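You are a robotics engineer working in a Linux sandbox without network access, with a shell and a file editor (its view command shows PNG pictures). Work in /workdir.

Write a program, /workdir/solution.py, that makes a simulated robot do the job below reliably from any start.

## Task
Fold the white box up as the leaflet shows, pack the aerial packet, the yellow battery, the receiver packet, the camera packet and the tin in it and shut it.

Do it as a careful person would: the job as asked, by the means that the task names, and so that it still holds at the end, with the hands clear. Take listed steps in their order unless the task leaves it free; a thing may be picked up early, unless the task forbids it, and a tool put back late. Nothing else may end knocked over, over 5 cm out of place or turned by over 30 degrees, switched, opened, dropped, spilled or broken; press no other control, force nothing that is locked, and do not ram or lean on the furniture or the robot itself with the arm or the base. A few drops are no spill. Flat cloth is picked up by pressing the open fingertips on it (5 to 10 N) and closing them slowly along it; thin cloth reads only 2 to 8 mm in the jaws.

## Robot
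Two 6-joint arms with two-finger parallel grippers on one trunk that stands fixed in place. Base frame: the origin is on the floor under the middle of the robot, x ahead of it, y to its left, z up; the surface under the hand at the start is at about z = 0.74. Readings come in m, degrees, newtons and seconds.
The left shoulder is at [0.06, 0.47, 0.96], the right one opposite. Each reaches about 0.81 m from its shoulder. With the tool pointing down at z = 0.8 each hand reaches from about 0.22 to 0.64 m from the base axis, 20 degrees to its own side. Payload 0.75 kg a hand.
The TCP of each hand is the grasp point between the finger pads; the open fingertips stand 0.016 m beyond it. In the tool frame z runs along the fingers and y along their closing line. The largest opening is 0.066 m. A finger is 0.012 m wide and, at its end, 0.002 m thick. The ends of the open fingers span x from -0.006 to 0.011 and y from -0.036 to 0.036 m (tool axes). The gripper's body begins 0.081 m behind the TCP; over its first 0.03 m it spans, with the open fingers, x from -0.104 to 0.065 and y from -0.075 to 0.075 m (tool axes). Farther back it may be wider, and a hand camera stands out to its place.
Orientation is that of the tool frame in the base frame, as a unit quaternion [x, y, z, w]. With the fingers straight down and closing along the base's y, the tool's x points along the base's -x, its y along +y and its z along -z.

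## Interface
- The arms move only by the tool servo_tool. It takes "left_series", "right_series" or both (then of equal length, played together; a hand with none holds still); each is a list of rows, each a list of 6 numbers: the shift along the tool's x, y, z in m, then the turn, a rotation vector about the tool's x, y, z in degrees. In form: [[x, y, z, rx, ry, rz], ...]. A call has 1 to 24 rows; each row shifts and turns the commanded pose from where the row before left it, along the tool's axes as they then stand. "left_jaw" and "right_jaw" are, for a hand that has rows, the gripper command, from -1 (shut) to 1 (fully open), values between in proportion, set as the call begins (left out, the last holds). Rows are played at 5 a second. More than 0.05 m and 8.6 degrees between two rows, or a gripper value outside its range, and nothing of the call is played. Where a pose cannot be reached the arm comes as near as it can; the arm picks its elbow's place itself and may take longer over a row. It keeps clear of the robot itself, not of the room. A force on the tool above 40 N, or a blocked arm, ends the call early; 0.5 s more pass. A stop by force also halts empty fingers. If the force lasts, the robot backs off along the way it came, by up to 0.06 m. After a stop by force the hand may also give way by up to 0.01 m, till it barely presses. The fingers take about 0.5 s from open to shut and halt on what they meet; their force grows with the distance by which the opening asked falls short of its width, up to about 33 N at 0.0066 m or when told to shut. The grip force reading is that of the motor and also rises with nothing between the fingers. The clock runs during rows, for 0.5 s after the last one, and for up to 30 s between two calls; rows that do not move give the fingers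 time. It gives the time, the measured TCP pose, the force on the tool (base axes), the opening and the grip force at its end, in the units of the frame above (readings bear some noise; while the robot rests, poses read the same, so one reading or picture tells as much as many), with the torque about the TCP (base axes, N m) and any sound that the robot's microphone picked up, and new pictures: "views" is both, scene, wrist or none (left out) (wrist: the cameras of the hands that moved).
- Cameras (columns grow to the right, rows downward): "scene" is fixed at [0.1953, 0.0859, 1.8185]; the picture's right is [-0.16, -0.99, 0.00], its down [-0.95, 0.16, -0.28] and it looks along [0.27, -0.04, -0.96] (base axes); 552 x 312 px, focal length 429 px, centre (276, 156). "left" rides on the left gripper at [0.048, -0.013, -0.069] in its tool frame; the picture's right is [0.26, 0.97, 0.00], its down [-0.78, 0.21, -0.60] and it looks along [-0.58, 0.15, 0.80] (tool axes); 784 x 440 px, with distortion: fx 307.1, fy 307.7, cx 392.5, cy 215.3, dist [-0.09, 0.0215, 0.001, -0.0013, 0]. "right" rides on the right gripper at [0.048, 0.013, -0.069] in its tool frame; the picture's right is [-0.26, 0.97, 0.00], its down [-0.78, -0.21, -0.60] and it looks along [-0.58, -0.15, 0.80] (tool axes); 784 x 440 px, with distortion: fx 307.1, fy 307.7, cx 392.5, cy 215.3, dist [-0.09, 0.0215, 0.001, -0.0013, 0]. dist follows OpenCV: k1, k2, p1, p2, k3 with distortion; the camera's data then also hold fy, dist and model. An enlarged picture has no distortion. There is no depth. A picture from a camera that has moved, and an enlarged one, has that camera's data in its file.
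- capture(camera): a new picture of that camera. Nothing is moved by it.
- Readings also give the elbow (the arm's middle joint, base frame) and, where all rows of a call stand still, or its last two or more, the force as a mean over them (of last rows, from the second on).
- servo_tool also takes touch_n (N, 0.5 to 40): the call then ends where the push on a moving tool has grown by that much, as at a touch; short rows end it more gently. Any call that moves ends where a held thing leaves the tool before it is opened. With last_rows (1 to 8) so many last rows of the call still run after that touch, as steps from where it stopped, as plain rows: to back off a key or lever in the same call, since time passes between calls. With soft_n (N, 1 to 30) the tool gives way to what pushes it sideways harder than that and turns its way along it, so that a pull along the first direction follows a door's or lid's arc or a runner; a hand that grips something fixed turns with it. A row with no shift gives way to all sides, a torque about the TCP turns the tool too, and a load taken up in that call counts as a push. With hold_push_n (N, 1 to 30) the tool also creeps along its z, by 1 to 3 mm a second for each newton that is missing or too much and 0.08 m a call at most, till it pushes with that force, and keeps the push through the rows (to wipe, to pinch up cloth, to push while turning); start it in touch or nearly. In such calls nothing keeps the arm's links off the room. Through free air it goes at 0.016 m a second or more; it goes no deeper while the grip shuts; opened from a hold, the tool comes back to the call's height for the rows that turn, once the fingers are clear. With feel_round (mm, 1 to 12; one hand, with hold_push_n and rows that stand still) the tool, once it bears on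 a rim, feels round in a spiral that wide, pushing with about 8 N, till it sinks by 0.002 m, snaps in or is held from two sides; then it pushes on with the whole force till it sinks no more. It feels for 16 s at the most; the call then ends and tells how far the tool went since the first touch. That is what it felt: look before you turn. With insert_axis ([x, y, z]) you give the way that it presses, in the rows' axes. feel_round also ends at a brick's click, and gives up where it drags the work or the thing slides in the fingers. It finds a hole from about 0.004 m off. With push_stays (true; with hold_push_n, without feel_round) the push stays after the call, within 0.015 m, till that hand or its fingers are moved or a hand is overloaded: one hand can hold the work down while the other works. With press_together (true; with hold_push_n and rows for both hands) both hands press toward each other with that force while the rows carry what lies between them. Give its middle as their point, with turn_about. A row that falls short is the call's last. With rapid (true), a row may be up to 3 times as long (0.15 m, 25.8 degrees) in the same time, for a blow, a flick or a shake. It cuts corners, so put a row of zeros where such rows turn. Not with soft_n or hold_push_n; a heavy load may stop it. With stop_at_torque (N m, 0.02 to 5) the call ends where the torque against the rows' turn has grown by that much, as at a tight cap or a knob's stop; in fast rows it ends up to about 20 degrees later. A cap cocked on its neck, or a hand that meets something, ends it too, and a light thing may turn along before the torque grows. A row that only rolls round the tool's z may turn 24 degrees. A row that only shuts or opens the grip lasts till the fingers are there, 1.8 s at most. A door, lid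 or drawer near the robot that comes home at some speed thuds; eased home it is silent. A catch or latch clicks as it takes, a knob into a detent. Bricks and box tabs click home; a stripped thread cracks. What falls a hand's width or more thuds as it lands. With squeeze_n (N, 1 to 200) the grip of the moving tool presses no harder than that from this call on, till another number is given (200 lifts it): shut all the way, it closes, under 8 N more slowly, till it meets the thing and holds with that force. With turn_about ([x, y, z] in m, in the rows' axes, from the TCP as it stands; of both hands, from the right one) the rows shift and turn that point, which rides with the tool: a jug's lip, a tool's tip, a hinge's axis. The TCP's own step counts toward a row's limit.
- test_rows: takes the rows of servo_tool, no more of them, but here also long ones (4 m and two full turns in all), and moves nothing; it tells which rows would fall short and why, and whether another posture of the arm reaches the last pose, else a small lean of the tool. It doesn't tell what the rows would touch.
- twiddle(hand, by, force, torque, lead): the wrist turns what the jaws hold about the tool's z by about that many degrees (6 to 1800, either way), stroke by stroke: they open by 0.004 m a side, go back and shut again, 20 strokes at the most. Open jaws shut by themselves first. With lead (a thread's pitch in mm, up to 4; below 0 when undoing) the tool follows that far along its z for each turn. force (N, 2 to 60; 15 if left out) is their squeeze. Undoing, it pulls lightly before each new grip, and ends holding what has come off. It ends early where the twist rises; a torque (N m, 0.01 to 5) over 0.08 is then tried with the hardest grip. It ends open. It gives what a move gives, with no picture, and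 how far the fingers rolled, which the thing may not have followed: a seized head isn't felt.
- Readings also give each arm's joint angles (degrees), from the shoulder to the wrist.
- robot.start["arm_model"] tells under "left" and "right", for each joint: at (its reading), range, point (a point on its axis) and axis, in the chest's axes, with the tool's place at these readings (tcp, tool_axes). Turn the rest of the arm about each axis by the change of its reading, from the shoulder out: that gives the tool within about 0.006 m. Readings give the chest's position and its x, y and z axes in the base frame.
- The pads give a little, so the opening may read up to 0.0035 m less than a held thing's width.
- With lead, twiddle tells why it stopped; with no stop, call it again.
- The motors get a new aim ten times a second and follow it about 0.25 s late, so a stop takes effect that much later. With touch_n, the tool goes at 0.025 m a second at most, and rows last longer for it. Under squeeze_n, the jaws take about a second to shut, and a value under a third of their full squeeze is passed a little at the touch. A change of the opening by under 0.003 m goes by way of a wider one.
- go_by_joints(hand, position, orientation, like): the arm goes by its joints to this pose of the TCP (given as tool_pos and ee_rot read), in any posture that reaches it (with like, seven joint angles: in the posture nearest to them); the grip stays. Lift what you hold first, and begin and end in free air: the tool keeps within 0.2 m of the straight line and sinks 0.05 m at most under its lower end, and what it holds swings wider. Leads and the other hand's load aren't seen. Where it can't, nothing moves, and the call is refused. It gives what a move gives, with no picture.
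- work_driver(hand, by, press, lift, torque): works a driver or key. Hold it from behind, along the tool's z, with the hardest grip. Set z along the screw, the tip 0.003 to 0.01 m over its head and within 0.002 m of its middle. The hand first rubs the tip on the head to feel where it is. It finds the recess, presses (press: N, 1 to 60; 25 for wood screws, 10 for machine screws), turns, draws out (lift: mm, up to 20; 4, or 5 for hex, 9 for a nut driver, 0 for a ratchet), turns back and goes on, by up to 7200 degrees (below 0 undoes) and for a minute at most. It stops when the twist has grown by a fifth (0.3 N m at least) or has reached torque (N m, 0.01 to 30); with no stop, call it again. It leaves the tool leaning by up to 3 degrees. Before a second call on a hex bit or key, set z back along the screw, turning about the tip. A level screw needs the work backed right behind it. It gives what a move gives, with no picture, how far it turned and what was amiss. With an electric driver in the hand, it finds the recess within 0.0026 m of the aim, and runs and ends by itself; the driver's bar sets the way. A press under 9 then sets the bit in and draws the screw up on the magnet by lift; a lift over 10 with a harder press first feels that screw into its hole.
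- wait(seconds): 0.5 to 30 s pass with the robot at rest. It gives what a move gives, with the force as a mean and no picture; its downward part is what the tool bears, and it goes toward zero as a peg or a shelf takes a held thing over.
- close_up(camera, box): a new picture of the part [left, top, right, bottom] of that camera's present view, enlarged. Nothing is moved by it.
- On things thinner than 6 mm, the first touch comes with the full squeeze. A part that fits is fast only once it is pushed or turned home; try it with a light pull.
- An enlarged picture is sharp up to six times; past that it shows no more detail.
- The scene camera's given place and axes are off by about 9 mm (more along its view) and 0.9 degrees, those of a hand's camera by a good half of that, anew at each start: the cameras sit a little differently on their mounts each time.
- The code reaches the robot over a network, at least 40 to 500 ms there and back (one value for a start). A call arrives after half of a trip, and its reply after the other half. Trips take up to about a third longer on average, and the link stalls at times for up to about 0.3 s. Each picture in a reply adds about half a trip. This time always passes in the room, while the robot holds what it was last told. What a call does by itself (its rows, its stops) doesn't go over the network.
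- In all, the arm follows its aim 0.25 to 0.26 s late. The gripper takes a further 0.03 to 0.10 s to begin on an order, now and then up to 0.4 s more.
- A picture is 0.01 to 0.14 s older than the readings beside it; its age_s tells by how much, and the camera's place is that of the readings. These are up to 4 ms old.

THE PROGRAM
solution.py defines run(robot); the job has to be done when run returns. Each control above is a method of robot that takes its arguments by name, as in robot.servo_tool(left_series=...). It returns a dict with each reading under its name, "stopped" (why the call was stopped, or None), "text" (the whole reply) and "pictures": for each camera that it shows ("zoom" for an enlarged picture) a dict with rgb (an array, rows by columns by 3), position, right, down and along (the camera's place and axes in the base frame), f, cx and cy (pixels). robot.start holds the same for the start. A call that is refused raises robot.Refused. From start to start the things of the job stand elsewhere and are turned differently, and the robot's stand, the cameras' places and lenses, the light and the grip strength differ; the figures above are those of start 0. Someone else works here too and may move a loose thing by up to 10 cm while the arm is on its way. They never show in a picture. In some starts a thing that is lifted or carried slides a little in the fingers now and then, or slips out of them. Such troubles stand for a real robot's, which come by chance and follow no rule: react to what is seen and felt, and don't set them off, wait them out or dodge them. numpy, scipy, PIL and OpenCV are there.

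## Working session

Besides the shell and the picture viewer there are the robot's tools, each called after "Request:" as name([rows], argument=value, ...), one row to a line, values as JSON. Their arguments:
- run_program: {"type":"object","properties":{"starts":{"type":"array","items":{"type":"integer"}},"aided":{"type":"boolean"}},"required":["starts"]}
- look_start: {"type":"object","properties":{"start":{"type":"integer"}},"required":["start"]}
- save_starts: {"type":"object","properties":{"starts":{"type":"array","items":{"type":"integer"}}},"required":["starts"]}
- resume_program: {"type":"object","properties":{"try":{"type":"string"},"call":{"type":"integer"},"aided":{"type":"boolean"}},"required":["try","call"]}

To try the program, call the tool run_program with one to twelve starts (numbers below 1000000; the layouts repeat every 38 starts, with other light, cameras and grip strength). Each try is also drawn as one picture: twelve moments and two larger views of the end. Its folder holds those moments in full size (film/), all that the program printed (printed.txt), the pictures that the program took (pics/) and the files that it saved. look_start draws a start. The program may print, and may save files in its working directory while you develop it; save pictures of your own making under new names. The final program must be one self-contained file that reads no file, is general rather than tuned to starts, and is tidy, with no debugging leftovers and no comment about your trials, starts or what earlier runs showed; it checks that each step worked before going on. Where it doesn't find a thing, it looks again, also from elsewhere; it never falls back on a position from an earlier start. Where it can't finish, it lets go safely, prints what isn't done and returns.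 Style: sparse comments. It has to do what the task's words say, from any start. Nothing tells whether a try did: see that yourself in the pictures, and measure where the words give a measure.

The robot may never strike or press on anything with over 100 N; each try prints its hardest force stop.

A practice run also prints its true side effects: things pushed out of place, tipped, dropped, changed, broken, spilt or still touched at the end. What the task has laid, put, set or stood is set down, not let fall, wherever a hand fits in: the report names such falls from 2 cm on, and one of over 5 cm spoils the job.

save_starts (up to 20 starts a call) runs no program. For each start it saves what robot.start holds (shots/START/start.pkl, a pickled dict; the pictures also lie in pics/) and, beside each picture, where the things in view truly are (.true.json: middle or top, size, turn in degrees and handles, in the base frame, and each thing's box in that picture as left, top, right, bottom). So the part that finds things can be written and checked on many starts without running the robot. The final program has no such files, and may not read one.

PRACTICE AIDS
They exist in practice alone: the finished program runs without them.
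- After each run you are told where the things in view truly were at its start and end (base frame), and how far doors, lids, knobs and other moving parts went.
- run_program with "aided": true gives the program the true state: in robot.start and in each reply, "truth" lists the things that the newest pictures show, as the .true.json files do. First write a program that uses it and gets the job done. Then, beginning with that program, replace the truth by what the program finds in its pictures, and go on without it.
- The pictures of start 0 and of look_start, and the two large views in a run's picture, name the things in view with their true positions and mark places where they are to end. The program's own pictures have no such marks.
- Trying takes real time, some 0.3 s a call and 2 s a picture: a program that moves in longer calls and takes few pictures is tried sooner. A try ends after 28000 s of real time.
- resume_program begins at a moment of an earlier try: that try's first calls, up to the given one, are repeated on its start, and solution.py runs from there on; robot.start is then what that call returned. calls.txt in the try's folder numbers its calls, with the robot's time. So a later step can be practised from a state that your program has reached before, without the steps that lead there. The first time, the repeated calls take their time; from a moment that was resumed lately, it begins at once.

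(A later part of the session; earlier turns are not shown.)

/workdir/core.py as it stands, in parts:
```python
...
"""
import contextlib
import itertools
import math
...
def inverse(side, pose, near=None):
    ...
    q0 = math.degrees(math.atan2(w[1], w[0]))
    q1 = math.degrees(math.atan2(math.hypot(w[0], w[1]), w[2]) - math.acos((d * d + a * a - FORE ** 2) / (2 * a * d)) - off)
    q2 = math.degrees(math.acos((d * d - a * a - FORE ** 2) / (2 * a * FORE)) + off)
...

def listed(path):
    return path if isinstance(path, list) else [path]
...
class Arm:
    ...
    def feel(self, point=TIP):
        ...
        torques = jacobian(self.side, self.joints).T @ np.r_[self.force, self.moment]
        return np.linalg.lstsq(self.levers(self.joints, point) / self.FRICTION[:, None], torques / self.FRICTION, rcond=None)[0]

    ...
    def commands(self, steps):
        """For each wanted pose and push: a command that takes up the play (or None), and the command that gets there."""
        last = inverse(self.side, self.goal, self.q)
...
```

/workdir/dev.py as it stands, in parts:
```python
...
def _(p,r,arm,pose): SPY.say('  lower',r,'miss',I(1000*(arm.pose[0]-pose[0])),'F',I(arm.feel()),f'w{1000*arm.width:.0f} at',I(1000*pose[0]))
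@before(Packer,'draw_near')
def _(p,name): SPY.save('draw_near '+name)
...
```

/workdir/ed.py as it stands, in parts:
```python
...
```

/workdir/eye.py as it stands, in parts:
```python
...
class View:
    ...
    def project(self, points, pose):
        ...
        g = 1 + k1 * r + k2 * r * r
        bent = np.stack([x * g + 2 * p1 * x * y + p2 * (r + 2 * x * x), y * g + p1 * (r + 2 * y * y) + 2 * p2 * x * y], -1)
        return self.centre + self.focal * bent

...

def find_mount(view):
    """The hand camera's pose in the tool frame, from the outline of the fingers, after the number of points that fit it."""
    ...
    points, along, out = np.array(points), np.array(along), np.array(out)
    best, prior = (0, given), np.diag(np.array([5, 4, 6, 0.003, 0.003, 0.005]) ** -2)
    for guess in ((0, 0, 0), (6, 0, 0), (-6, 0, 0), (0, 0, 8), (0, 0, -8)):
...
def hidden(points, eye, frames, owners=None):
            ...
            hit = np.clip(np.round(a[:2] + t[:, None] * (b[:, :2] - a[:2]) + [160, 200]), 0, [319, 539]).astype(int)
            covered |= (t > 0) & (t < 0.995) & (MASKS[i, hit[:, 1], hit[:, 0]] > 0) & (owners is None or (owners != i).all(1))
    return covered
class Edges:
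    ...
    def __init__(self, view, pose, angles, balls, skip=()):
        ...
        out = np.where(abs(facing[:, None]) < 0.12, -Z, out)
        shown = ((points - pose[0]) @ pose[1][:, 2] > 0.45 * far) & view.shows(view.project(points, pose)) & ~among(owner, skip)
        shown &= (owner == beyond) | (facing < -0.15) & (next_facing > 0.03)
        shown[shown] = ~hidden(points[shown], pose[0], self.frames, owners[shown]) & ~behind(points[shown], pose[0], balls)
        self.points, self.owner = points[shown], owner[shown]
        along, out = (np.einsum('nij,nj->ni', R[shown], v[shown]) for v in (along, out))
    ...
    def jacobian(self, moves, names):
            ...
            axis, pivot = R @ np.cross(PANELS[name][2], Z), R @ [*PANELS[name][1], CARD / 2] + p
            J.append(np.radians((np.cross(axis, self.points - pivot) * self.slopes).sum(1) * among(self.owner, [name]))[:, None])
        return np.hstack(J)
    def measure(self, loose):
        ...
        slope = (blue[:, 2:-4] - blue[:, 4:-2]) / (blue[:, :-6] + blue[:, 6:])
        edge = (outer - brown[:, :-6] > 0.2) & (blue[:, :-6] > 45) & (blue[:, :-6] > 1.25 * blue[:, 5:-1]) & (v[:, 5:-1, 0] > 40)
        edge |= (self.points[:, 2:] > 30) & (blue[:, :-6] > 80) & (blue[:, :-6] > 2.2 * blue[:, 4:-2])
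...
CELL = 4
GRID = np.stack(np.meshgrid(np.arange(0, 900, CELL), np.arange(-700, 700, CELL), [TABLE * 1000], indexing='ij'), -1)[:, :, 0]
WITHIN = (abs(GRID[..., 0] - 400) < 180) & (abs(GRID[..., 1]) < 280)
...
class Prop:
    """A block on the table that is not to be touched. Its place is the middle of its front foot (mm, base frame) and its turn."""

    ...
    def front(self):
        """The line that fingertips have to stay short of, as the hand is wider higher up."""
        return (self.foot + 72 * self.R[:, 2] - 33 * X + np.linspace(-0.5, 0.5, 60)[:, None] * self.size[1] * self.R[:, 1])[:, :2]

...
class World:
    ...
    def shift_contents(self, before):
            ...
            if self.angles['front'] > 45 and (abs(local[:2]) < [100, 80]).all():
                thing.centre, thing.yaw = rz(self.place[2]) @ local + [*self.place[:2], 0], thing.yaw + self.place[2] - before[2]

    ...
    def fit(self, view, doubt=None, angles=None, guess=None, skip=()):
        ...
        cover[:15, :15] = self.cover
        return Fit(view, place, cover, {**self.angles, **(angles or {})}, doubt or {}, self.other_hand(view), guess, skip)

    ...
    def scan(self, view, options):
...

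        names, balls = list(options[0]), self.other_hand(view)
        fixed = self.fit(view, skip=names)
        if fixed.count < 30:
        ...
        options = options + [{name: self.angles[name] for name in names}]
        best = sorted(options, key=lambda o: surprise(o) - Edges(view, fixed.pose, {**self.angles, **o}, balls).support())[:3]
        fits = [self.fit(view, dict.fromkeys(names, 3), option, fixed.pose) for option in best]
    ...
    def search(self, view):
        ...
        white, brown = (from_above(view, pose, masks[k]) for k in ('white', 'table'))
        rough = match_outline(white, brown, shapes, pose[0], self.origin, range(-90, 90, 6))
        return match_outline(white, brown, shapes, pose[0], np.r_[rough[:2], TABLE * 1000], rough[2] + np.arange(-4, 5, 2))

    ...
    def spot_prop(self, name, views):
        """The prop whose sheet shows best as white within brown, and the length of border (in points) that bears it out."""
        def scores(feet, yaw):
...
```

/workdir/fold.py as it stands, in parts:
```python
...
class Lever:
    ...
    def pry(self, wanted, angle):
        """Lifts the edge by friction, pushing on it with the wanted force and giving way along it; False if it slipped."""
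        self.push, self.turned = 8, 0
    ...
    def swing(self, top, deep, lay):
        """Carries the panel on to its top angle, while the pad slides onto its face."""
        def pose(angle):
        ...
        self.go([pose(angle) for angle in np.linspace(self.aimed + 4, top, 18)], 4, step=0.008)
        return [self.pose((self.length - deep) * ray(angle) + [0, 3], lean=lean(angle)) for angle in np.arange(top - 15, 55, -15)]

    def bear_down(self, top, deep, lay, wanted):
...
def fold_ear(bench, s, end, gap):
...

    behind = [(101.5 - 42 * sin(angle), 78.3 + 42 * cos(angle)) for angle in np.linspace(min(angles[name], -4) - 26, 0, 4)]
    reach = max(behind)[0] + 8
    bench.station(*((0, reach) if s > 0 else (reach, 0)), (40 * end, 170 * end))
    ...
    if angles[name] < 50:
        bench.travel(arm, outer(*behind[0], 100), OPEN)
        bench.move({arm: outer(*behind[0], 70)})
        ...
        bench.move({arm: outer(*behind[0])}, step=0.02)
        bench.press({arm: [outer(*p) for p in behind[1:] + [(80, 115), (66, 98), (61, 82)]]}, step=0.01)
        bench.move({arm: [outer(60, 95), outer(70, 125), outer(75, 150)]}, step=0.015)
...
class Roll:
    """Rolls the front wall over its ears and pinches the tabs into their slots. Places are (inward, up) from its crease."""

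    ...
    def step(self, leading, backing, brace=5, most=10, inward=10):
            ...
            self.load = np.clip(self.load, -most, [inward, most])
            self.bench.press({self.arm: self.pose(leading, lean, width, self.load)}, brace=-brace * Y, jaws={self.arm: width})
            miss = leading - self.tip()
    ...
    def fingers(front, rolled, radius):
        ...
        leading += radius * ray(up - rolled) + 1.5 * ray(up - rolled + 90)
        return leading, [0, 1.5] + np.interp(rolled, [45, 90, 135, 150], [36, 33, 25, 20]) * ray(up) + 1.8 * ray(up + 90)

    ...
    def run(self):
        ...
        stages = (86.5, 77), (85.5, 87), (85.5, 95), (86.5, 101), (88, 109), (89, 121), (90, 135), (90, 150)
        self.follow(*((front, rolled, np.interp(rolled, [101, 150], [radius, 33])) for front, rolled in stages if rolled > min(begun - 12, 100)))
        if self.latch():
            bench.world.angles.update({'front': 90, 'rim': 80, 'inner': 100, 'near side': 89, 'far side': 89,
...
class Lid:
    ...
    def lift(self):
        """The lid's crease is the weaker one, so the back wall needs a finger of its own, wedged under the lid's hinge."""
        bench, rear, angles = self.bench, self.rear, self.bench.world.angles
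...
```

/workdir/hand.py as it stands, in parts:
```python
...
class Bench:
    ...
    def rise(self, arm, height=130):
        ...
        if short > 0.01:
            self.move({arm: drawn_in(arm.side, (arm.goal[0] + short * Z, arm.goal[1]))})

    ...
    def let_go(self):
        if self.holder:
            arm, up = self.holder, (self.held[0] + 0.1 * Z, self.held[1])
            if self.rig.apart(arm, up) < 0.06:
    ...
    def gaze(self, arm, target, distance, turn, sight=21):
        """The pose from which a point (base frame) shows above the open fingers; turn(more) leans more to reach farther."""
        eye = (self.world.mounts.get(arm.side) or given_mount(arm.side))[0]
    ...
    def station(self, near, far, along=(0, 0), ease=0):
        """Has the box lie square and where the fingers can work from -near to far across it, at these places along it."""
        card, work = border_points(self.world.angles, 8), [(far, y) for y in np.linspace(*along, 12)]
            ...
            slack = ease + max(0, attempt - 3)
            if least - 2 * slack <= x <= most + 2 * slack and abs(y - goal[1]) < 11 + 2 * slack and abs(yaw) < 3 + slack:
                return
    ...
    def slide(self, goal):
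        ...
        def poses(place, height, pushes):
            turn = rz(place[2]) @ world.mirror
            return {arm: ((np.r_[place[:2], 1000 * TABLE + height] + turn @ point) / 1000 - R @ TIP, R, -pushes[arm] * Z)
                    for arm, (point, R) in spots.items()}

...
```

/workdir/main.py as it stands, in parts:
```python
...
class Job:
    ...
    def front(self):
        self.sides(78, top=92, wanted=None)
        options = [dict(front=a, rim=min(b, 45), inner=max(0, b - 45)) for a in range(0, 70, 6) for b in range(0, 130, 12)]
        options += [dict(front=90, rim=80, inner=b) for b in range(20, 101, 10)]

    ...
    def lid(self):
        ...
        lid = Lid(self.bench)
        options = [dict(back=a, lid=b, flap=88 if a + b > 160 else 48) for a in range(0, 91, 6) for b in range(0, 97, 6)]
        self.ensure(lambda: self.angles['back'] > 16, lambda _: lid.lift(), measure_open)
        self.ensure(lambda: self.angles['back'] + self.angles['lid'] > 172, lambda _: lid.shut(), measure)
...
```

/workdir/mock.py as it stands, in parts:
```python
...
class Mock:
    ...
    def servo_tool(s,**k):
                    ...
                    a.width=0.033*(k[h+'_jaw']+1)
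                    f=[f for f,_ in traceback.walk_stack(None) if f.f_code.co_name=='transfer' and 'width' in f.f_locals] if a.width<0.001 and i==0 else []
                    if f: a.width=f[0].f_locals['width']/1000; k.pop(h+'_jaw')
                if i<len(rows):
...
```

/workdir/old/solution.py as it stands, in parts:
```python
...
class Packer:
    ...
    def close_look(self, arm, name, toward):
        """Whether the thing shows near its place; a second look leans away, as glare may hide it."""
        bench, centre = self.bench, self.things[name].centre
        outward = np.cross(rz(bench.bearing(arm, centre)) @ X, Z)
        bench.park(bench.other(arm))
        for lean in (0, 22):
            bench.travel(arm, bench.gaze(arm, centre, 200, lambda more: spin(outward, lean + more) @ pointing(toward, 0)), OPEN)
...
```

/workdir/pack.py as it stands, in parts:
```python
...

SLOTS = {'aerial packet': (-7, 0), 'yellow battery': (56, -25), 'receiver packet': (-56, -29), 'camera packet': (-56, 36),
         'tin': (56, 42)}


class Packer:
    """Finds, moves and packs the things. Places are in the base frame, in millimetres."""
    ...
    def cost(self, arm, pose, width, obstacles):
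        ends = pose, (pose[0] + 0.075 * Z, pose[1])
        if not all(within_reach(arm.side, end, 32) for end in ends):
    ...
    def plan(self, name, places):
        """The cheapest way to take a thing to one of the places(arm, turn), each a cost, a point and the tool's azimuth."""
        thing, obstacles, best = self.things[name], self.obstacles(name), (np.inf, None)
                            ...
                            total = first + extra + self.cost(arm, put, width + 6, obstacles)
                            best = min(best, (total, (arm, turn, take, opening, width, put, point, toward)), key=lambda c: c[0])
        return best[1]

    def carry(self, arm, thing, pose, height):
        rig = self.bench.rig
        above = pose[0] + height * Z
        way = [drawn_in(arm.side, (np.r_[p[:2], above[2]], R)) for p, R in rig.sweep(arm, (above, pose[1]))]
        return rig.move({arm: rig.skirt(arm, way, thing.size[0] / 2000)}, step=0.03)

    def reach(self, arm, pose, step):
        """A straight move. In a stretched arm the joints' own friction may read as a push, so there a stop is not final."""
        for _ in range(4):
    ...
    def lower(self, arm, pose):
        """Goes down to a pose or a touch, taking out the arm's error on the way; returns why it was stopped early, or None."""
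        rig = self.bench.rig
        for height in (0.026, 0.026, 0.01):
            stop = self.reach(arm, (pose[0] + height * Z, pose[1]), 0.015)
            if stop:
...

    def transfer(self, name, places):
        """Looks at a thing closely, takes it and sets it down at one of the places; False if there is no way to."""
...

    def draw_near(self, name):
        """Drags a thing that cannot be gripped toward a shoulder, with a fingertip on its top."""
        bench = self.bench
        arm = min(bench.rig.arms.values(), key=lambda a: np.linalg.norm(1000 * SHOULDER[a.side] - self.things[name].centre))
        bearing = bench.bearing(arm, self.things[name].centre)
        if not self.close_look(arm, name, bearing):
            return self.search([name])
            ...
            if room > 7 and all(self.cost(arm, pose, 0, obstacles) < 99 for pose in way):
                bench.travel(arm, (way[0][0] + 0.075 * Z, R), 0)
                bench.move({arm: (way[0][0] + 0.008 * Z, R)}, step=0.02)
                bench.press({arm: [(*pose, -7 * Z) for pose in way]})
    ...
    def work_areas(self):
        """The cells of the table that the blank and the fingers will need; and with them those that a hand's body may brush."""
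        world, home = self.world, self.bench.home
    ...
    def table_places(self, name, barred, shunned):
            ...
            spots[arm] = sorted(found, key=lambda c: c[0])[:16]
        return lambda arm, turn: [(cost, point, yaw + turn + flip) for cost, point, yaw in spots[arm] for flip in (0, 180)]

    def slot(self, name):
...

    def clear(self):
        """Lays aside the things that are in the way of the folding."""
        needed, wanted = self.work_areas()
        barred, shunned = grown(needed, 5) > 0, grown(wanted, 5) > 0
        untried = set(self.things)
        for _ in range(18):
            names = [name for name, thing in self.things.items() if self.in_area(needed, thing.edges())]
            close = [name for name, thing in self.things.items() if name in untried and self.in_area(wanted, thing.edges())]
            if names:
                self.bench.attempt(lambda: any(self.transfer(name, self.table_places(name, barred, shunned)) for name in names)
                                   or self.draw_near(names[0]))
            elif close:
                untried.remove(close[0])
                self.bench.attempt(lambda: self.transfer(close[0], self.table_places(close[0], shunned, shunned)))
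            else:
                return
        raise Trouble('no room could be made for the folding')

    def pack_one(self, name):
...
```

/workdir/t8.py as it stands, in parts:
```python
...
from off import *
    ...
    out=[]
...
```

```bash
cd /workdir && python3 - <<'E'
from ed import *
def line(f,start,new):
    L=open(f).read().split('\n'); i=[k for k,l in enumerate(L) if l.strip().startswith(start)]; assert len(i)==1,(f,start,len(i))
    ind=L[i[0]][:len(L[i[0]])-len(L[i[0]].lstrip())]
    L[i[0]]='\n'.join(ind+x for x in new.split('\n')); open(f,'w').write('\n'.join(L))
line('core.py','q1 = math.degrees(math.atan2(math.hypot','slope = math.atan2(math.hypot(w[0], w[1]), w[2])\nq1 = math.degrees(slope - math.acos((d * d + a * a - FORE ** 2) / (2 * a * d)) - off)')
line('core.py','return np.linalg.lstsq(self.levers','levers = self.levers(self.joints, point)\nreturn np.linalg.lstsq(levers / self.FRICTION[:, None], torques / self.FRICTION, rcond=None)[0]')
line('core.py','"""For each wanted pose and push','"""For each wanted pose and push: a command that takes up the play (or None), and one that gets there."""')
line('eye.py','bent = np.stack(','bent = np.stack([x * g + 2 * p1 * x * y + p2 * (r + 2 * x * x),\n                 y * g + p1 * (r + 2 * y * y) + 2 * p2 * x * y], -1)')
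between('eye.py','def find_mount(view):','    best, prior = (0, given)','''def finger_edges(width):
    """Points on the outline of the fingertips in the tool frame, with their directions and outward normals."""
    lines = [((-0.4, 0, 15.8), (1, 0, 0), 7, Z), ((-2.6, 0.2, 13.8), (-0.37, 0.1, -1), 20, -X),
             ((8.9, 3.4, 11.8), (0.2, 0.455, -1), 18, X)]
    rows = []
    for mirror in np.array([(1, -1, 1), (1, 1, 1)]):
        for start, way, length, normal in lines:
            rows += [(mirror * (start + 500 * width * Y + t * np.array(way)), mirror * way, normal)
                     for t in np.linspace(0, length, 8)]
    return np.swapaxes(rows, 0, 1)


def find_mount(view):
    """How many points of the fingers' outline fit, and the camera's pose in the tool frame that makes them fit."""
    given, (points, along, out) = given_mount(view.side), finger_edges(view.width)
''')
line('eye.py','covered |= (t > 0)','within = MASKS[i, hit[:, 1], hit[:, 0]] > 0\ncovered |= (t > 0) & (t < 0.995) & within & (owners is None or (owners != i).all(1))')
line('eye.py','shown = ((points - pose[0])','shown = ((points - pose[0]) @ pose[1][:, 2] > 0.45 * far) & view.shows(view.project(points, pose))')
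line('eye.py','shown &= (owner == beyond)','shown &= ~among(owner, skip) & ((owner == beyond) | (facing < -0.15) & (next_facing > 0.03))')
line('eye.py','shown[shown] = ~hidden','shown[shown] = ~hidden(points[shown], pose[0], self.frames, owners[shown])\nshown[shown] = ~behind(points[shown], pose[0], balls)')
line('eye.py','J.append(np.radians((np.cross(axis','shifts = (np.cross(axis, self.points - pivot) * self.slopes).sum(1) * among(self.owner, [name])\nJ.append(np.radians(shifts)[:, None])')
line('eye.py','edge = (outer - brown','edge = (outer - brown[:, :-6] > 0.2) & (v[:, 5:-1, 0] > 40)\nedge &= (blue[:, :-6] > 45) & (blue[:, :-6] > 1.25 * blue[:, 5:-1])')
line('eye.py','GRID = np.stack(','GRID = np.array([[(x, y, TABLE * 1000) for y in range(-700, 700, CELL)] for x in range(0, 900, CELL)])')
line('eye.py','"""A block on the table that is not','"""A block on the table that is not to be touched. Its place is the middle of its front foot, and its turn."""')
line('eye.py','return (self.foot + 72 *','along = np.linspace(-0.5, 0.5, 60)[:, None] * self.size[1] * self.R[:, 1]\nreturn (self.foot + 72 * self.R[:, 2] - 33 * X + along)[:, :2]')
line('eye.py','thing.centre, thing.yaw = rz(self.place[2])','thing.centre = rz(self.place[2]) @ local + [*self.place[:2], 0]\nthing.yaw += self.place[2] - before[2]')
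line('eye.py','return Fit(view, place, cover','angles = {**self.angles, **(angles or {})}\nreturn Fit(view, place, cover, angles, doubt or {}, self.other_hand(view), guess, skip)')
line('eye.py','best = sorted(options, key=lambda o','best = sorted(options, key=misfit)[:3]')
sub('eye.py','''        names, balls = list(options[0]), self.other_hand(view)
''','''        def misfit(angles):
            return surprise(angles) - Edges(view, fixed.pose, {**self.angles, **angles}, balls).support()

        names, balls = list(options[0]), self.other_hand(view)
''')
line('eye.py','rough = match_outline(','x, y, yaw = match_outline(white, brown, shapes, pose[0], self.origin, range(-90, 90, 6))')
line('eye.py','return match_outline(white','return match_outline(white, brown, shapes, pose[0], np.r_[x, y, TABLE * 1000], yaw + np.arange(-4, 5, 2))')
line('eye.py','"""The prop whose sheet shows best','"""The prop whose sheet shows best as white within brown, and how much of its border bears that out."""')
line('hand.py','"""The pose from which a point','"""The pose from which a base point shows above the open fingers; turn(more) leans more to reach farther."""')
line('hand.py','"""Has the box lie square','"""Has the box lie square, where the fingers can work from -near to far across it and so far along it."""')
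line('hand.py','if least - 2 * slack <= x','square = abs(y - goal[1]) < 11 + 2 * slack and abs(yaw) < 3 + slack\nif square and least - 2 * slack <= x <= most + 2 * slack:')
sub('hand.py','''            turn = rz(place[2]) @ world.mirror
            return {arm: ((np.r_[place[:2], 1000 * TABLE + height] + turn @ point) / 1000 - R @ TIP, R, -pushes[arm] * Z)
''','''            origin, turn = np.r_[place[:2], 1000 * TABLE + height], rz(place[2]) @ world.mirror
            return {arm: ((origin + turn @ point) / 1000 - R @ TIP, R, -pushes[arm] * Z)
''')
line('fold.py','"""Lifts the edge by friction','"""Lifts the edge by friction, pushing with the wanted force and giving way along it; False if it slips."""')
line('fold.py','return [self.pose((self.length - deep) * ray(angle)','return [self.pose((self.length - deep) * ray(angle) + [0, 3], lean=lean(angle))\n        for angle in np.arange(top - 15, 55, -15)]')
line('fold.py','"""Carries the panel on to its top angle','"""Carries the panel on to its top angle, while the pad slides onto its face; returns the way back."""')
line('fold.py','behind = [(101.5','sweep = [(101.5 - 42 * sin(a), 78.3 + 42 * cos(a)) for a in np.linspace(min(angles[name], -4) - 26, 0, 4)]')
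s=open('fold.py').read().replace('max(behind)','max(sweep)').replace('*behind[0]','*sweep[0]').replace('in behind[1:]','in sweep[1:]'); open('fold.py','w').write(s)
line('fold.py','"""Rolls the front wall over its ears','"""Rolls the front wall over its ears and pinches its tabs home. Places are (inward, up) from its crease."""')
line('fold.py','self.bench.press({self.arm: self.pose(leading, lean','pose = self.pose(leading, lean, width, self.load)\nself.bench.press({self.arm: pose}, brace=-brace * Y, jaws={self.arm: width})')
line('fold.py','return leading, [0, 1.5] + np.interp','height = np.interp(rolled, [45, 90, 135, 150], [36, 33, 25, 20])\nreturn leading, [0, 1.5] + height * ray(up) + 1.8 * ray(up + 90)')
line('fold.py','self.follow(*((front, rolled, np.interp','self.follow(*((front, rolled, np.interp(rolled, [101, 150], [radius, 33]))\n              for front, rolled in stages if rolled > min(begun - 12, 100)))')
line('fold.py','"""The lid\'s crease is the weaker','"""The lid\'s crease is the weaker one, so the back wall needs a finger wedged under the lid\'s hinge."""')
sub('pack.py','''(-56, -29), 'camera packet': (-56, 36),
         'tin': (56, 42)}
''','''(-56, -29),
         'camera packet': (-56, 36), 'tin': (56, 42)}

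Plan = collections.namedtuple('Plan', 'arm turn take opening width put point toward')
''')
sub('core.py','import contextlib\n','import collections\nimport contextlib\n')
line('pack.py','"""The cheapest way to take a thing','"""The cheapest way to take a thing to one of places(arm, turn): each a cost, a point and a tool azimuth."""')
sub('pack.py','''                            best = min(best, (total, (arm, turn, take, opening, width, put, point, toward)), key=lambda c: c[0])
''','''                            if total < best[0]:
                                best = total, Plan(arm, turn, take, opening, width, put, point, toward)
''')
line('pack.py','"""A straight move. In a stretched arm','"""A straight move. In a stretched arm the joints\' friction may read as a push, so there it goes on."""')
line('pack.py','"""Goes down to a pose or a touch','"""Goes down to a pose or a touch, taking out the arm\'s error on the way; returns why it stopped, or None."""')
between('pack.py','    def transfer(','    def draw_near(','''    def prepare(self, name, places):
        """A plan that rests on a close look at the thing, or None."""
        for _ in range(4):
            plan, before = self.plan(name, places), self.things[name]
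            if plan is None:
                return None
            if not self.close_look(plan.arm, name, before.yaw + plan.turn):
                self.search([name])
            elif np.linalg.norm(self.things[name].centre - before.centre) < 30:
                break
        return self.plan(name, places)

    def grip(self, name, plan):
        bench, arm = self.bench, plan.arm
        bench.park(bench.other(arm))
        bench.rig.travel(arm, raised(plan.take, 0.075))
        bench.move({arm: arm.goal}, jaws={arm: plan.opening}, rest=2)
        stop = self.lower(arm, plan.take) or bench.rig.move({arm: arm.goal}, jaws={arm: 0}, rest=4, free=False)
        if stop or abs(1000 * arm.width - plan.width + 1) > 5:
            self.caution = min(20, self.caution + 4)
            raise Trouble(f'the {name} was not gripped')

    def transfer(self, name, places):
        """Takes a thing to one of the places, or back if something stops it; False if there is no way to."""
        bench, rig, plan = self.bench, self.bench.rig, self.prepare(name, places)
        if plan is None:
            return False
        arm, thing, point, toward = plan.arm, self.things[name], plan.point, plan.toward
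        walls = self.world.angles['front'] > 45
        height = 0.058 if walls else 0.04
        self.grip(name, plan)
        stop = (self.reach(arm, raised(plan.take, height), 0.02) or self.carry(arm, thing, plan.put, height)
                or self.lower(arm, plan.put))
        if stop and 1000 * arm.width > plan.width - 8:
            point, toward = thing.centre - thing.size[2] / 2 * Z, thing.yaw + plan.turn
            rig.move({arm: raised(arm.goal, plan.take[0][2] + height - arm.goal[0][2])}, step=0.02)
            self.carry(arm, thing, plan.take, height)
            self.lower(arm, plan.take)
        if 1000 * arm.width < plan.width - 8:
            print(f'The {name} slipped out of the fingers.')
            point = np.r_[1000 * arm.pose[0][:2], 1000 * TABLE]
        self.things[name] = Thing(name, point + thing.size[2] / 2 * Z, toward - plan.turn, thing.size)
        rig.move({arm: arm.goal}, jaws={arm: plan.width + 7}, rest=3, free=False)
        bench.rise(arm, 110)
        if not self.close_look(arm, name, toward):
            self.search([name])
        if stop and walls:
            bench.park(bench.arm(1))
            bench.locate()
        return True

''')
sub('core.py','def listed(path)','''def raised(pose, height):
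    return pose[0] + height * Z, pose[1]


def listed(path)''')
s=open('pack.py').read()
s=s.replace('(pose[0] + 0.075 * Z, pose[1])','raised(pose, 0.075)').replace('(pose[0] + height * Z, pose[1])','raised(pose, height)').replace('(way[0][0] + 0.075 * Z, R)','raised(way[0], 0.075)').replace('(way[0][0] + 0.008 * Z, R)','raised(way[0], 0.008)')
s=s.replace('''        above = pose[0] + height * Z
        way = [drawn_in(arm.side, (np.r_[p[:2], above[2]], R)) for p, R in rig.sweep(arm, (above, pose[1]))]
''','''        above = raised(pose, height)
        way = [drawn_in(arm.side, (np.r_[p[:2], above[0][2]], R)) for p, R in rig.sweep(arm, above)]
''')
open('pack.py','w').write(s)
sub('hand.py','(arm.goal[0] + short * Z, arm.goal[1])','raised(arm.goal, short)')
sub('hand.py','(self.held[0] + 0.1 * Z, self.held[1])','raised(self.held, 0.1)')
sub('pack.py','''        bench = self.bench
        arm = min(bench.rig.arms.values(), key=lambda a: np.linalg.norm(1000 * SHOULDER[a.side] - self.things[name].centre))
        bearing = bench.bearing(arm, self.things[name].centre)
''','''        bench, centre = self.bench, self.things[name].centre
        arm = bench.rig.arms['left' if centre[1] > 0 else 'right']
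        bearing = bench.bearing(arm, centre)
''')
line('pack.py','"""The cells of the table that the blank and the fingers will need','"""The cells of the table that blank and fingers will need; and with them those that a hand may brush."""')
line('pack.py','return lambda arm, turn: [(cost, point, yaw + turn','return lambda arm, turn: [(cost, point, yaw + turn + flip)\n                          for cost, point, yaw in spots[arm] for flip in (0, 180)]')
between('pack.py','    def clear(self):','    def pack_one(','''    def clear(self):
        """Lays aside the things that are in the way of the folding and, if there is room, those close to it."""
        def within(area):
            return [name for name, thing in self.things.items() if self.in_area(area, thing.edges())]

        def lay_aside(names, area):
            return any(self.transfer(name, self.table_places(name, grown(area, 5), grown(wanted, 5))) for name in names)

        (needed, wanted), tried = self.work_areas(), set()
        for _ in range(18):
            names, close = within(needed), [name for name in within(wanted) if name not in tried]
            if names:
                self.bench.attempt(lambda: lay_aside(names, needed) or self.draw_near(names[0]))
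            elif close:
                tried.add(close[0])
                self.bench.attempt(lambda: lay_aside(close[:1], wanted))
            else:
                return
        raise Trouble('no room could be made for the folding')

''')
line('main.py','options = [dict(front=a, rim=min','options = [dict(front=a, rim=min(b, 45), inner=max(0, b - 45))\n           for a in range(0, 70, 6) for b in range(0, 130, 12)]')
line('main.py','options = [dict(back=a, lid=b','options = [dict(back=a, lid=b, flap=88 if a + b > 160 else 48)\n           for a in range(0, 91, 6) for b in range(0, 97, 6)]')
sub('mock.py',"f.f_code.co_name=='transfer' and 'width' in f.f_locals]","f.f_code.co_name=='grip']")
sub('mock.py',"f[0].f_locals['width']","f[0].f_locals['plan'].width")
E
awk 'length>120 {print FILENAME":"FNR":"$0}' core.py box.py eye.py hand.py fold.py pack.py main.py; echo "CFG.update(stop=None,true_angles=False)" > cfg.py; (OMP_NUM_THREADS=1 python3 calls_hash.py 0 24 > /tmp/h1 & OMP_NUM_THREADS=1 python3 calls_hash.py 26 12 > /tmp/h2; wait); cat /tmp/h1 /tmp/h2; echo; cat /tmp/h_before; cat off.py | head -40
```

```text
0 712 10a36bd1f2
24 747 081dc3c0c1
26 893 bad81672d3
12 743 3711e50ce4

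0 712 10a36bd1f2
24 747 081dc3c0c1
26 893 bad81672d3
12 743 3711e50ce4
"""offline helpers"""
import sys,pickle,glob,json,types,copy,time
from main import *
np.set_printoptions(precision=1,suppress=True,linewidth=190)
def load(run):
    run=glob.glob(f'/workdir/runs/{run}')[0]; S=pickle.load(open(run+'/shots.pkl','rb'))
    P=sorted(p for p in glob.glob(run+'/pics/*.png') if '/000_' not in p and 'scene' not in p); P.sort(key=lambda p:int(p.split('/')[-1].split('_')[0]))
    for s,p in zip(S,P[len(P)-len(S):]): s['file']=p; s['run']=run.split('/')[-1]; assert s['side'] in p,(p,s['n'])
    return {s['n']:s for s in S}
def restore(s):
    j=json.load(open(s['file'][:-3]+'json')); j=j.get('camera',j); bgr=cv2.imread(s['file'])
    pic=dict(j,rgb=bgr[...,::-1]); v=View(pic,types.SimpleNamespace(side=s['side'],joints=s['joints'],width=s['width'])); v.balls=s['balls']; v.bgr=bgr
    w=World(types.SimpleNamespace(arms={})); vars(w).update(copy.deepcopy(s['world'])); v.mask_fingers(w.mounts.get(v.side) or given_mount(v.side))
    return w,v
def draw(v,f=None,scale=1,text=''):
    o=cv2.resize(v.bgr,None,fx=scale,fy=scale,interpolation=cv2.INTER_CUBIC)
    if f is not None and hasattr(f,'hits'):
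        for u,h in zip(f.edges.pixels,f.hits): cv2.circle(o,(int((u[0]+.5)*scale),int((u[1]+.5)*scale)),1+(scale>1),(0,200,0) if h else (0,0,255),-1)
    cv2.putText(o,text,(5,o.shape[0]-10),0,0.6,(0,255,255),1); return o
def grid(ims,cols,scale=1,name='/workdir/v/a.png'):
    ims=[cv2.resize(i,None,fx=scale,fy=scale,interpolation=cv2.INTER_AREA) for i in ims]
    while len(ims)%cols: ims.append(ims[0]*0)
    cv2.imwrite(name,np.vstack([np.hstack(ims[i:i+cols]) for i in range(0,len(ims),cols)]))
```

```bash
cd /workdir && cat > /tmp/eq.py <<'E'
import sys
sys.path.insert(0,'/workdir'); sys.path.insert(0,sys.argv[1])
from off import *
import eye; print(eye.__file__,file=sys.stderr)
S=load('066_start39'); out=[]
for i,(n,s) in enumerate(S.items()):
    w,v=restore(s)
    if v.side not in w.tints: continue
    r=[n]
    if i<10: h,m=find_mount(v); r+=[h,np.round(m[0],3).tolist()]
    if i in(5,9): r+=[w.search(v).tolist(), w.spot_prop('leaflet',[v])[0].front()[::20].round(2).tolist()]
    f=w.scan(v,s['options']) if 'options' in s and i%3==0 else w.fit(v)
    r+=[int(f.count),round(float(f.share),4)]
    if 'close_look' in s['caller'] or 'look' in s['caller'] and 'wide_view' in s['caller']: r+=[{k:np.round([*t.centre,t.yaw],2).tolist() for k,t in w.spot_things(v,['receiver packet']*(i%4==0)).items()}]
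    print(r)
E
(OMP_NUM_THREADS=1 python3 /tmp/eq.py /workdir/old/c11b > /tmp/e1 & OMP_NUM_THREADS=1 python3 /tmp/eq.py /workdir > /tmp/e2; wait); wc -l /tmp/e1; diff /tmp/e1 /tmp/e2 && echo same; grep -c packet /tmp/e1
```

```text
72 /tmp/e1
same
14/workdir/eye.py
/workdir/old/c11b/eye.py
```

```bash
cd /workdir && python3 - <<'E'
from ed import *
sub('dev.py',"@before(Packer,'draw_near')","""def under(thing):
    return [f"{1000*t['centre'][2]-740-thing.size[2]/2:.1f}" for t in SPY.truth if t['name']==thing.name],SPY.box()
@before(Packer,'carry')
def _(p,arm,thing,pose,h): SPY.say('  lifted',thing.name[:3],h,*under(thing))
@after(Packer,'carry')
def _(p,r,arm,thing,pose,h): SPY.say('  carried',thing.name[:3],h,*under(thing))
@before(Packer,'draw_near')""")
E
OMP_NUM_THREADS=1 python3 mock.py 3 && ./mk.sh dev.py
```

```text
3 calls 661 time 987 pictures 52 cpu 10 [] transfers 5
```

Request:
run_program(starts=[76,79,82,83,85,86,87,100,106,107,102,108], aided=true)

```text
start 76: the program ran to its end; ended at 1500 s after 819 calls; force stops 0; side effects: none; picture: runs/069_start76/film.png
truly, at the start (base frame, m): white box middle [0.462, -0.034, 0.741], turned -1.0 degrees; aerial packet middle [0.364, 0.449, 0.751], turned 26.0 degrees; white box inside top [0.463, -0.032, 0.743], turned -1.0 degrees; yellow battery middle [0.47, -0.42, 0.75], turned 4.0 degrees; receiver packet middle [0.505, 0.443, 0.75], turned 167.0 degrees; camera packet middle [0.335, 0.306, 0.751], turned -78.0 degrees; tin middle [0.592, -0.32, 0.751], turned -103.0 degrees; white box left front ear middle [0.336, -0.14, 0.741], turned to -0.0 degrees (shut 90.0, open 0.0); white box left lid wing middle [0.35, 0.177, 0.741], turned to 0.0 degrees (shut 90.0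, open 0.0); white box left side middle [0.337, -0.032, 0.741], turned to 0.0 degrees (shut 90.0, open 0.0); white box lid flap middle [0.466, 0.268, 0.741], turned to 0.0 degrees (shut 90.0, open 0.0); white box front wall middle [0.461, -0.14, 0.741], turned to -0.0 degrees (shut 90.0, open 0.0); white box lid middle [0.465, 0.172, 0.741], turned to 0.0 degrees (shut 90.0, open 0.0); white box wall top middle [0.461, -0.167, 0.741], turned to -0.0 degrees (shut 90.0, open 0.0); white box inner wall middle [0.46, -0.194, 0.741], turned to -0.0 degrees (shut 90.0, open 0.0); white box left back ear middle [0.338, 0.073, 0.741], turned to 0.0 degrees (shut 90.0, open 0.0)
truly, at the end (base frame, m): white box middle [0.407, -0.068, 0.741], turned -4.0 degrees; white box inside top [0.407, -0.066, 0.743], turned -4.0 degrees; white box wall top middle [0.401, -0.146, 0.79], turned to 81.6 degrees (shut 90.0, open 0.0); white box front wall middle [0.401, -0.149, 0.766], turned to 89.5 degrees (shut 90.0, open 0.0); white box inner wall middle [0.402, -0.142, 0.767], turned to 97.5 degrees (shut 90.0, open 0.0); white box lid flap middle [0.402, -0.138, 0.763], turned to 84.8 degrees (shut 90.0, open 0.0); white box lid middle [0.408, -0.061, 0.786], turned to 94.9 degrees (shut 90.0, open 0.0); white box left side middle [0.306, -0.06, 0.766], turned to 89.7 degrees (shut 90.0, open 0.0); white box left lid wing middle [0.312, -0.056, 0.768], turned to 92.4 degrees (shut 90.0, open 0.0); white box right lid wing middle [0.503, -0.07, 0.768], turned to 93.7 degrees (shut 90.0, open 0.0); white box right side middle [0.509, -0.075, 0.766], turned to 89.7 degrees (shut 90.0, open 0.0); white box back wall middle [0.413, 0.015, 0.766], turned to 87.6 degrees (shut 90.0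, open 0.0); white box right back ear middle [0.487, 0.005, 0.766], turned to 89.7 degrees (shut 90.0, open 0.0)
truly, parts that move: white box left front ear turns from 90 (shut) to 0 (open) degrees: -0 at the start, -20.4 to 157.3 on the way, 89.6 at the end; white box left lid wing turns from 90 (shut) to 0 (open) degrees: 0 at the start, 0 to 157.8 on the way, 92.4 at the end; white box left side turns from 90 (shut) to 0 (open) degrees: 0 at the start, 0 to 143.4 on the way, 89.7 at the end; white box lid flap turns from 90 (shut) to 0 (open) degrees: 0 at the start, -0.1 to 109.6 on the way, 84.8 at the end; white box front wall turns from 90 (shut) to 0 (open) degrees: -0 at the start, -0.1 to 90.9 on the way, 89.5 at the end; white box lid turns from 90 (shut) to 0 (open) degrees: 0 at the start, -0.3 to 94.9 on the way, 94.9 at the end; white box wall top turns from 90 (shut) to 0 (open) degrees: -0 at the start, -0.1 to 98.8 on the way, 81.6 at the end; white box inner wall turns from 90 (shut) to 0 (open) degrees: -0 at the start, -0.9 to 109.1 on the way, 97.5 at the end
 818 DONE t=1498

start 79: the program ran to its end; ended at 1169 s after 741 calls; force stops 0; side effects: none; picture: runs/069_start79/film.png
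truly, at the start (base frame, m): white box middle [0.372, -0.104, 0.741], turned -10.0 degrees; aerial packet middle [0.592, 0.356, 0.751], turned -15.0 degrees; white box inside top [0.372, -0.103, 0.743], turned -10.0 degrees; yellow battery middle [0.613, -0.311, 0.75], turned 46.0 degrees; receiver packet middle [0.421, 0.342, 0.75], turned -170.0 degrees; camera packet middle [0.3, 0.34, 0.751], turned -102.0 degrees; tin middle [0.309, -0.378, 0.751], turned 93.0 degrees; white box lid flap middle [0.424, 0.194, 0.741], turned to 0.0 degrees (shut 90.0, open 0.0); white box left lid wing middle [0.294, 0.122, 0.741], turned to 0.0 degrees (shut 90.0, open 0.0); white box lid middle [0.408, 0.099, 0.741], turned to 0.0 degrees (shut 90.0, open 0.0); white box left side middle [0.248, -0.083, 0.741], turned to 0.0 degrees (shut 90.0, open 0.0); white box left front ear middle [0.23, -0.188, 0.741], turned to -0.0 degrees (shut 90.0, open 0.0); white box front wall middle [0.354, -0.208, 0.741], turned to -0.0 degrees (shut 90.0, open 0.0); white box right lid wing middle [0.522, 0.082, 0.741], turned to 0.0 degrees (shut 90.0, open 0.0); white box left back ear middle [0.267, 0.021, 0.741], turned to 0.0 degrees (shut 90.0, open 0.0); white box wall top middle [0.349, -0.235, 0.741], turned to -0.0 degrees (shut 90.0, open 0.0)
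truly, at the end (base frame, m): white box middle [0.407, -0.066, 0.741], turned -3.0 degrees; white box inside top [0.408, -0.065, 0.743], turned -3.0 degrees; tin middle [0.462, -0.026, 0.754], turned 163.0 degrees; white box wall top middle [0.404, -0.145, 0.79], turned to 80.6 degrees (shut 90.0, open 0.0); white box front wall middle [0.403, -0.148, 0.766], turned to 89.5 degrees (shut 90.0, open 0.0); white box inner wall middle [0.404, -0.141, 0.767], turned to 98.5 degrees (shut 90.0, open 0.0); white box lid flap middle [0.404, -0.136, 0.763], turned to 85.4 degrees (shut 90.0, open 0.0); white box lid middle [0.408, -0.06, 0.786], turned to 94.4 degrees (shut 90.0, open 0.0); white box left side middle [0.306, -0.061, 0.766], turned to 89.6 degrees (shut 90.0, open 0.0); white box right lid wing middle [0.504, -0.067, 0.768], turned to 93.1 degrees (shut 90.0, open 0.0); white box right side middle [0.509, -0.071, 0.766], turned to 89.6 degrees (shut 90.0, open 0.0); white box back wall middle [0.411, 0.016, 0.766], turned to 88.0 degrees (shut 90.0, open 0.0); white box right back ear middle [0.486, 0.008, 0.766], turned to 90.4 degrees (shut 90.0, open 0.0)
truly, parts that move: white box lid flap turns from 90 (shut) to 0 (open) degrees: 0 at the start, -0.1 to 111.6 on the way, 85.4 at the end; white box left lid wing turns from 90 (shut) to 0 (open) degrees: 0 at the start, 0 to 146.7 on the way, 87.8 at the end; white box lid turns from 90 (shut) to 0 (open) degrees: 0 at the start, -0.3 to 94.4 on the way, 94.4 at the end; white box left side turns from 90 (shut) to 0 (open) degrees: 0 at the start, 0 to 143 on the way, 89.6 at the end; white box left front ear turns from 90 (shut) to 0 (open) degrees: -0 at the start, -19.2 to 162.1 on the way, 89.6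 at the end; white box front wall turns from 90 (shut) to 0 (open) degrees: -0 at the start, -0 to 91 on the way, 89.5 at the end; white box right lid wing turns from 90 (shut) to 0 (open) degrees: 0 at the start, 0 to 159.5 on the way, 93.1 at the end; white box left back ear turns from 90 (shut) to 0 (open) degrees: 0 at the start, -19.2 to 162.1 on the way, 91.9 at the end
 740 DONE t=1167

start 82: the program ran to its end; ended at 1169 s after 830 calls; force stops 0; side effects: none; picture: runs/069_start82/film.png
truly, at the start (base frame, m): white box middle [0.388, -0.015, 0.741], turned -28.0 degrees; aerial packet middle [0.553, 0.35, 0.751], turned -11.0 degrees; white box inside top [0.389, -0.013, 0.743], turned -28.0 degrees; yellow battery middle [0.442, -0.36, 0.75], turned -71.0 degrees; receiver packet middle [0.439, 0.381, 0.75], turned -172.0 degrees; camera packet middle [0.366, 0.366, 0.751], turned 19.0 degrees; tin middle [0.555, -0.362, 0.751], turned 173.0 degrees; white box front wall middle [0.339, -0.109, 0.741], turned to -0.0 degrees (shut 90.0, open 0.0); white box wall top middle [0.327, -0.133, 0.741], turned to -0.0 degrees (shut 90.0, open 0.0); white box inner wall middle [0.314, -0.157, 0.741], turned to 0.0 degrees (shut 90.0, open 0.0); white box left lid wing middle [0.383, 0.224, 0.741], turned to 0.0 degrees (shut 90.0, open 0.0); white box left front ear middle [0.227, -0.052, 0.741], turned to -0.0 degrees (shut 90.0, open 0.0); white box right front ear middle [0.45, -0.168, 0.741], turned to -0.0 degrees (shut 90.0, open 0.0); white box left back ear middle [0.326, 0.136, 0.741], turned to 0.0 degrees (shut 90.0, open 0.0); white box left side middle [0.277, 0.043, 0.741], turned to 0.0 degrees (shut 90.0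, open 0.0); white box right side middle [0.5, -0.073, 0.741], turned to 0.0 degrees (shut 90.0, open 0.0)
truly, at the end (base frame, m): white box middle [0.409, -0.057, 0.741], turned -2.0 degrees; white box inside top [0.409, -0.056, 0.743], turned -2.0 degrees; tin middle [0.467, -0.017, 0.754], turned -114.0 degrees; white box wall top middle [0.407, -0.136, 0.79], turned to 83.1 degrees (shut 90.0, open 0.0); white box front wall middle [0.406, -0.139, 0.766], turned to 89.5 degrees (shut 90.0, open 0.0); white box inner wall middle [0.407, -0.132, 0.767], turned to 96.5 degrees (shut 90.0, open 0.0); white box lid flap middle [0.407, -0.128, 0.763], turned to 84.5 degrees (shut 90.0, open 0.0); white box lid middle [0.409, -0.05, 0.786], turned to 94.7 degrees (shut 90.0, open 0.0); white box left side middle [0.308, -0.054, 0.766], turned to 89.6 degrees (shut 90.0, open 0.0); white box left lid wing middle [0.312, -0.049, 0.768], turned to 90.3 degrees (shut 90.0, open 0.0); white box back wall middle [0.412, 0.025, 0.766], turned to 87.8 degrees (shut 90.0, open 0.0); white box right lid wing middle [0.506, -0.056, 0.768], turned to 91.9 degrees (shut 90.0, open 0.0); white box right side middle [0.511, -0.061, 0.766], turned to 89.6 degrees (shut 90.0, open 0.0); white box right back ear middle [0.486, 0.018, 0.766], turned to 90.1 degrees (shut 90.0, open 0.0)
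truly, parts that move: white box front wall turns from 90 (shut) to 0 (open) degrees: -0 at the start, -0 to 90.7 on the way, 89.5 at the end; white box wall top turns from 90 (shut) to 0 (open) degrees: -0 at the start, -0.1 to 98.8 on the way, 83.1 at the end; white box inner wall turns from 90 (shut) to 0 (open) degrees: 0 at the start, -1.5 to 110.5 on the way, 96.5 at the end; white box left lid wing turns from 90 (shut) to 0 (open) degrees: 0 at the start, -0.1 to 155.1 on the way, 90.3 at the end; white box left front ear turns from 90 (shut) to 0 (open) degrees: -0 at the start, -17.6 to 161.6 on the way, 89.6 at the end; white box right front ear turns from 90 (shut) to 0 (open) degrees: -0 at the start, -26.6 to 161.4 on the way, 89.6 at the end; white box left back ear turns from 90 (shut) to 0 (open) degrees: 0 at the start, -17.5 to 162.3 on the way, 90.1 at the end; white box left side turns from 90 (shut) to 0 (open) degrees: 0 at the start, 0 to 142.4 on the way, 89.6 at the end
 829 DONE t=1167

start 83: the program ran to its end; ended at 1361 s after 989 calls; force stops 0; side effects: none; picture: runs/069_start83/film.png
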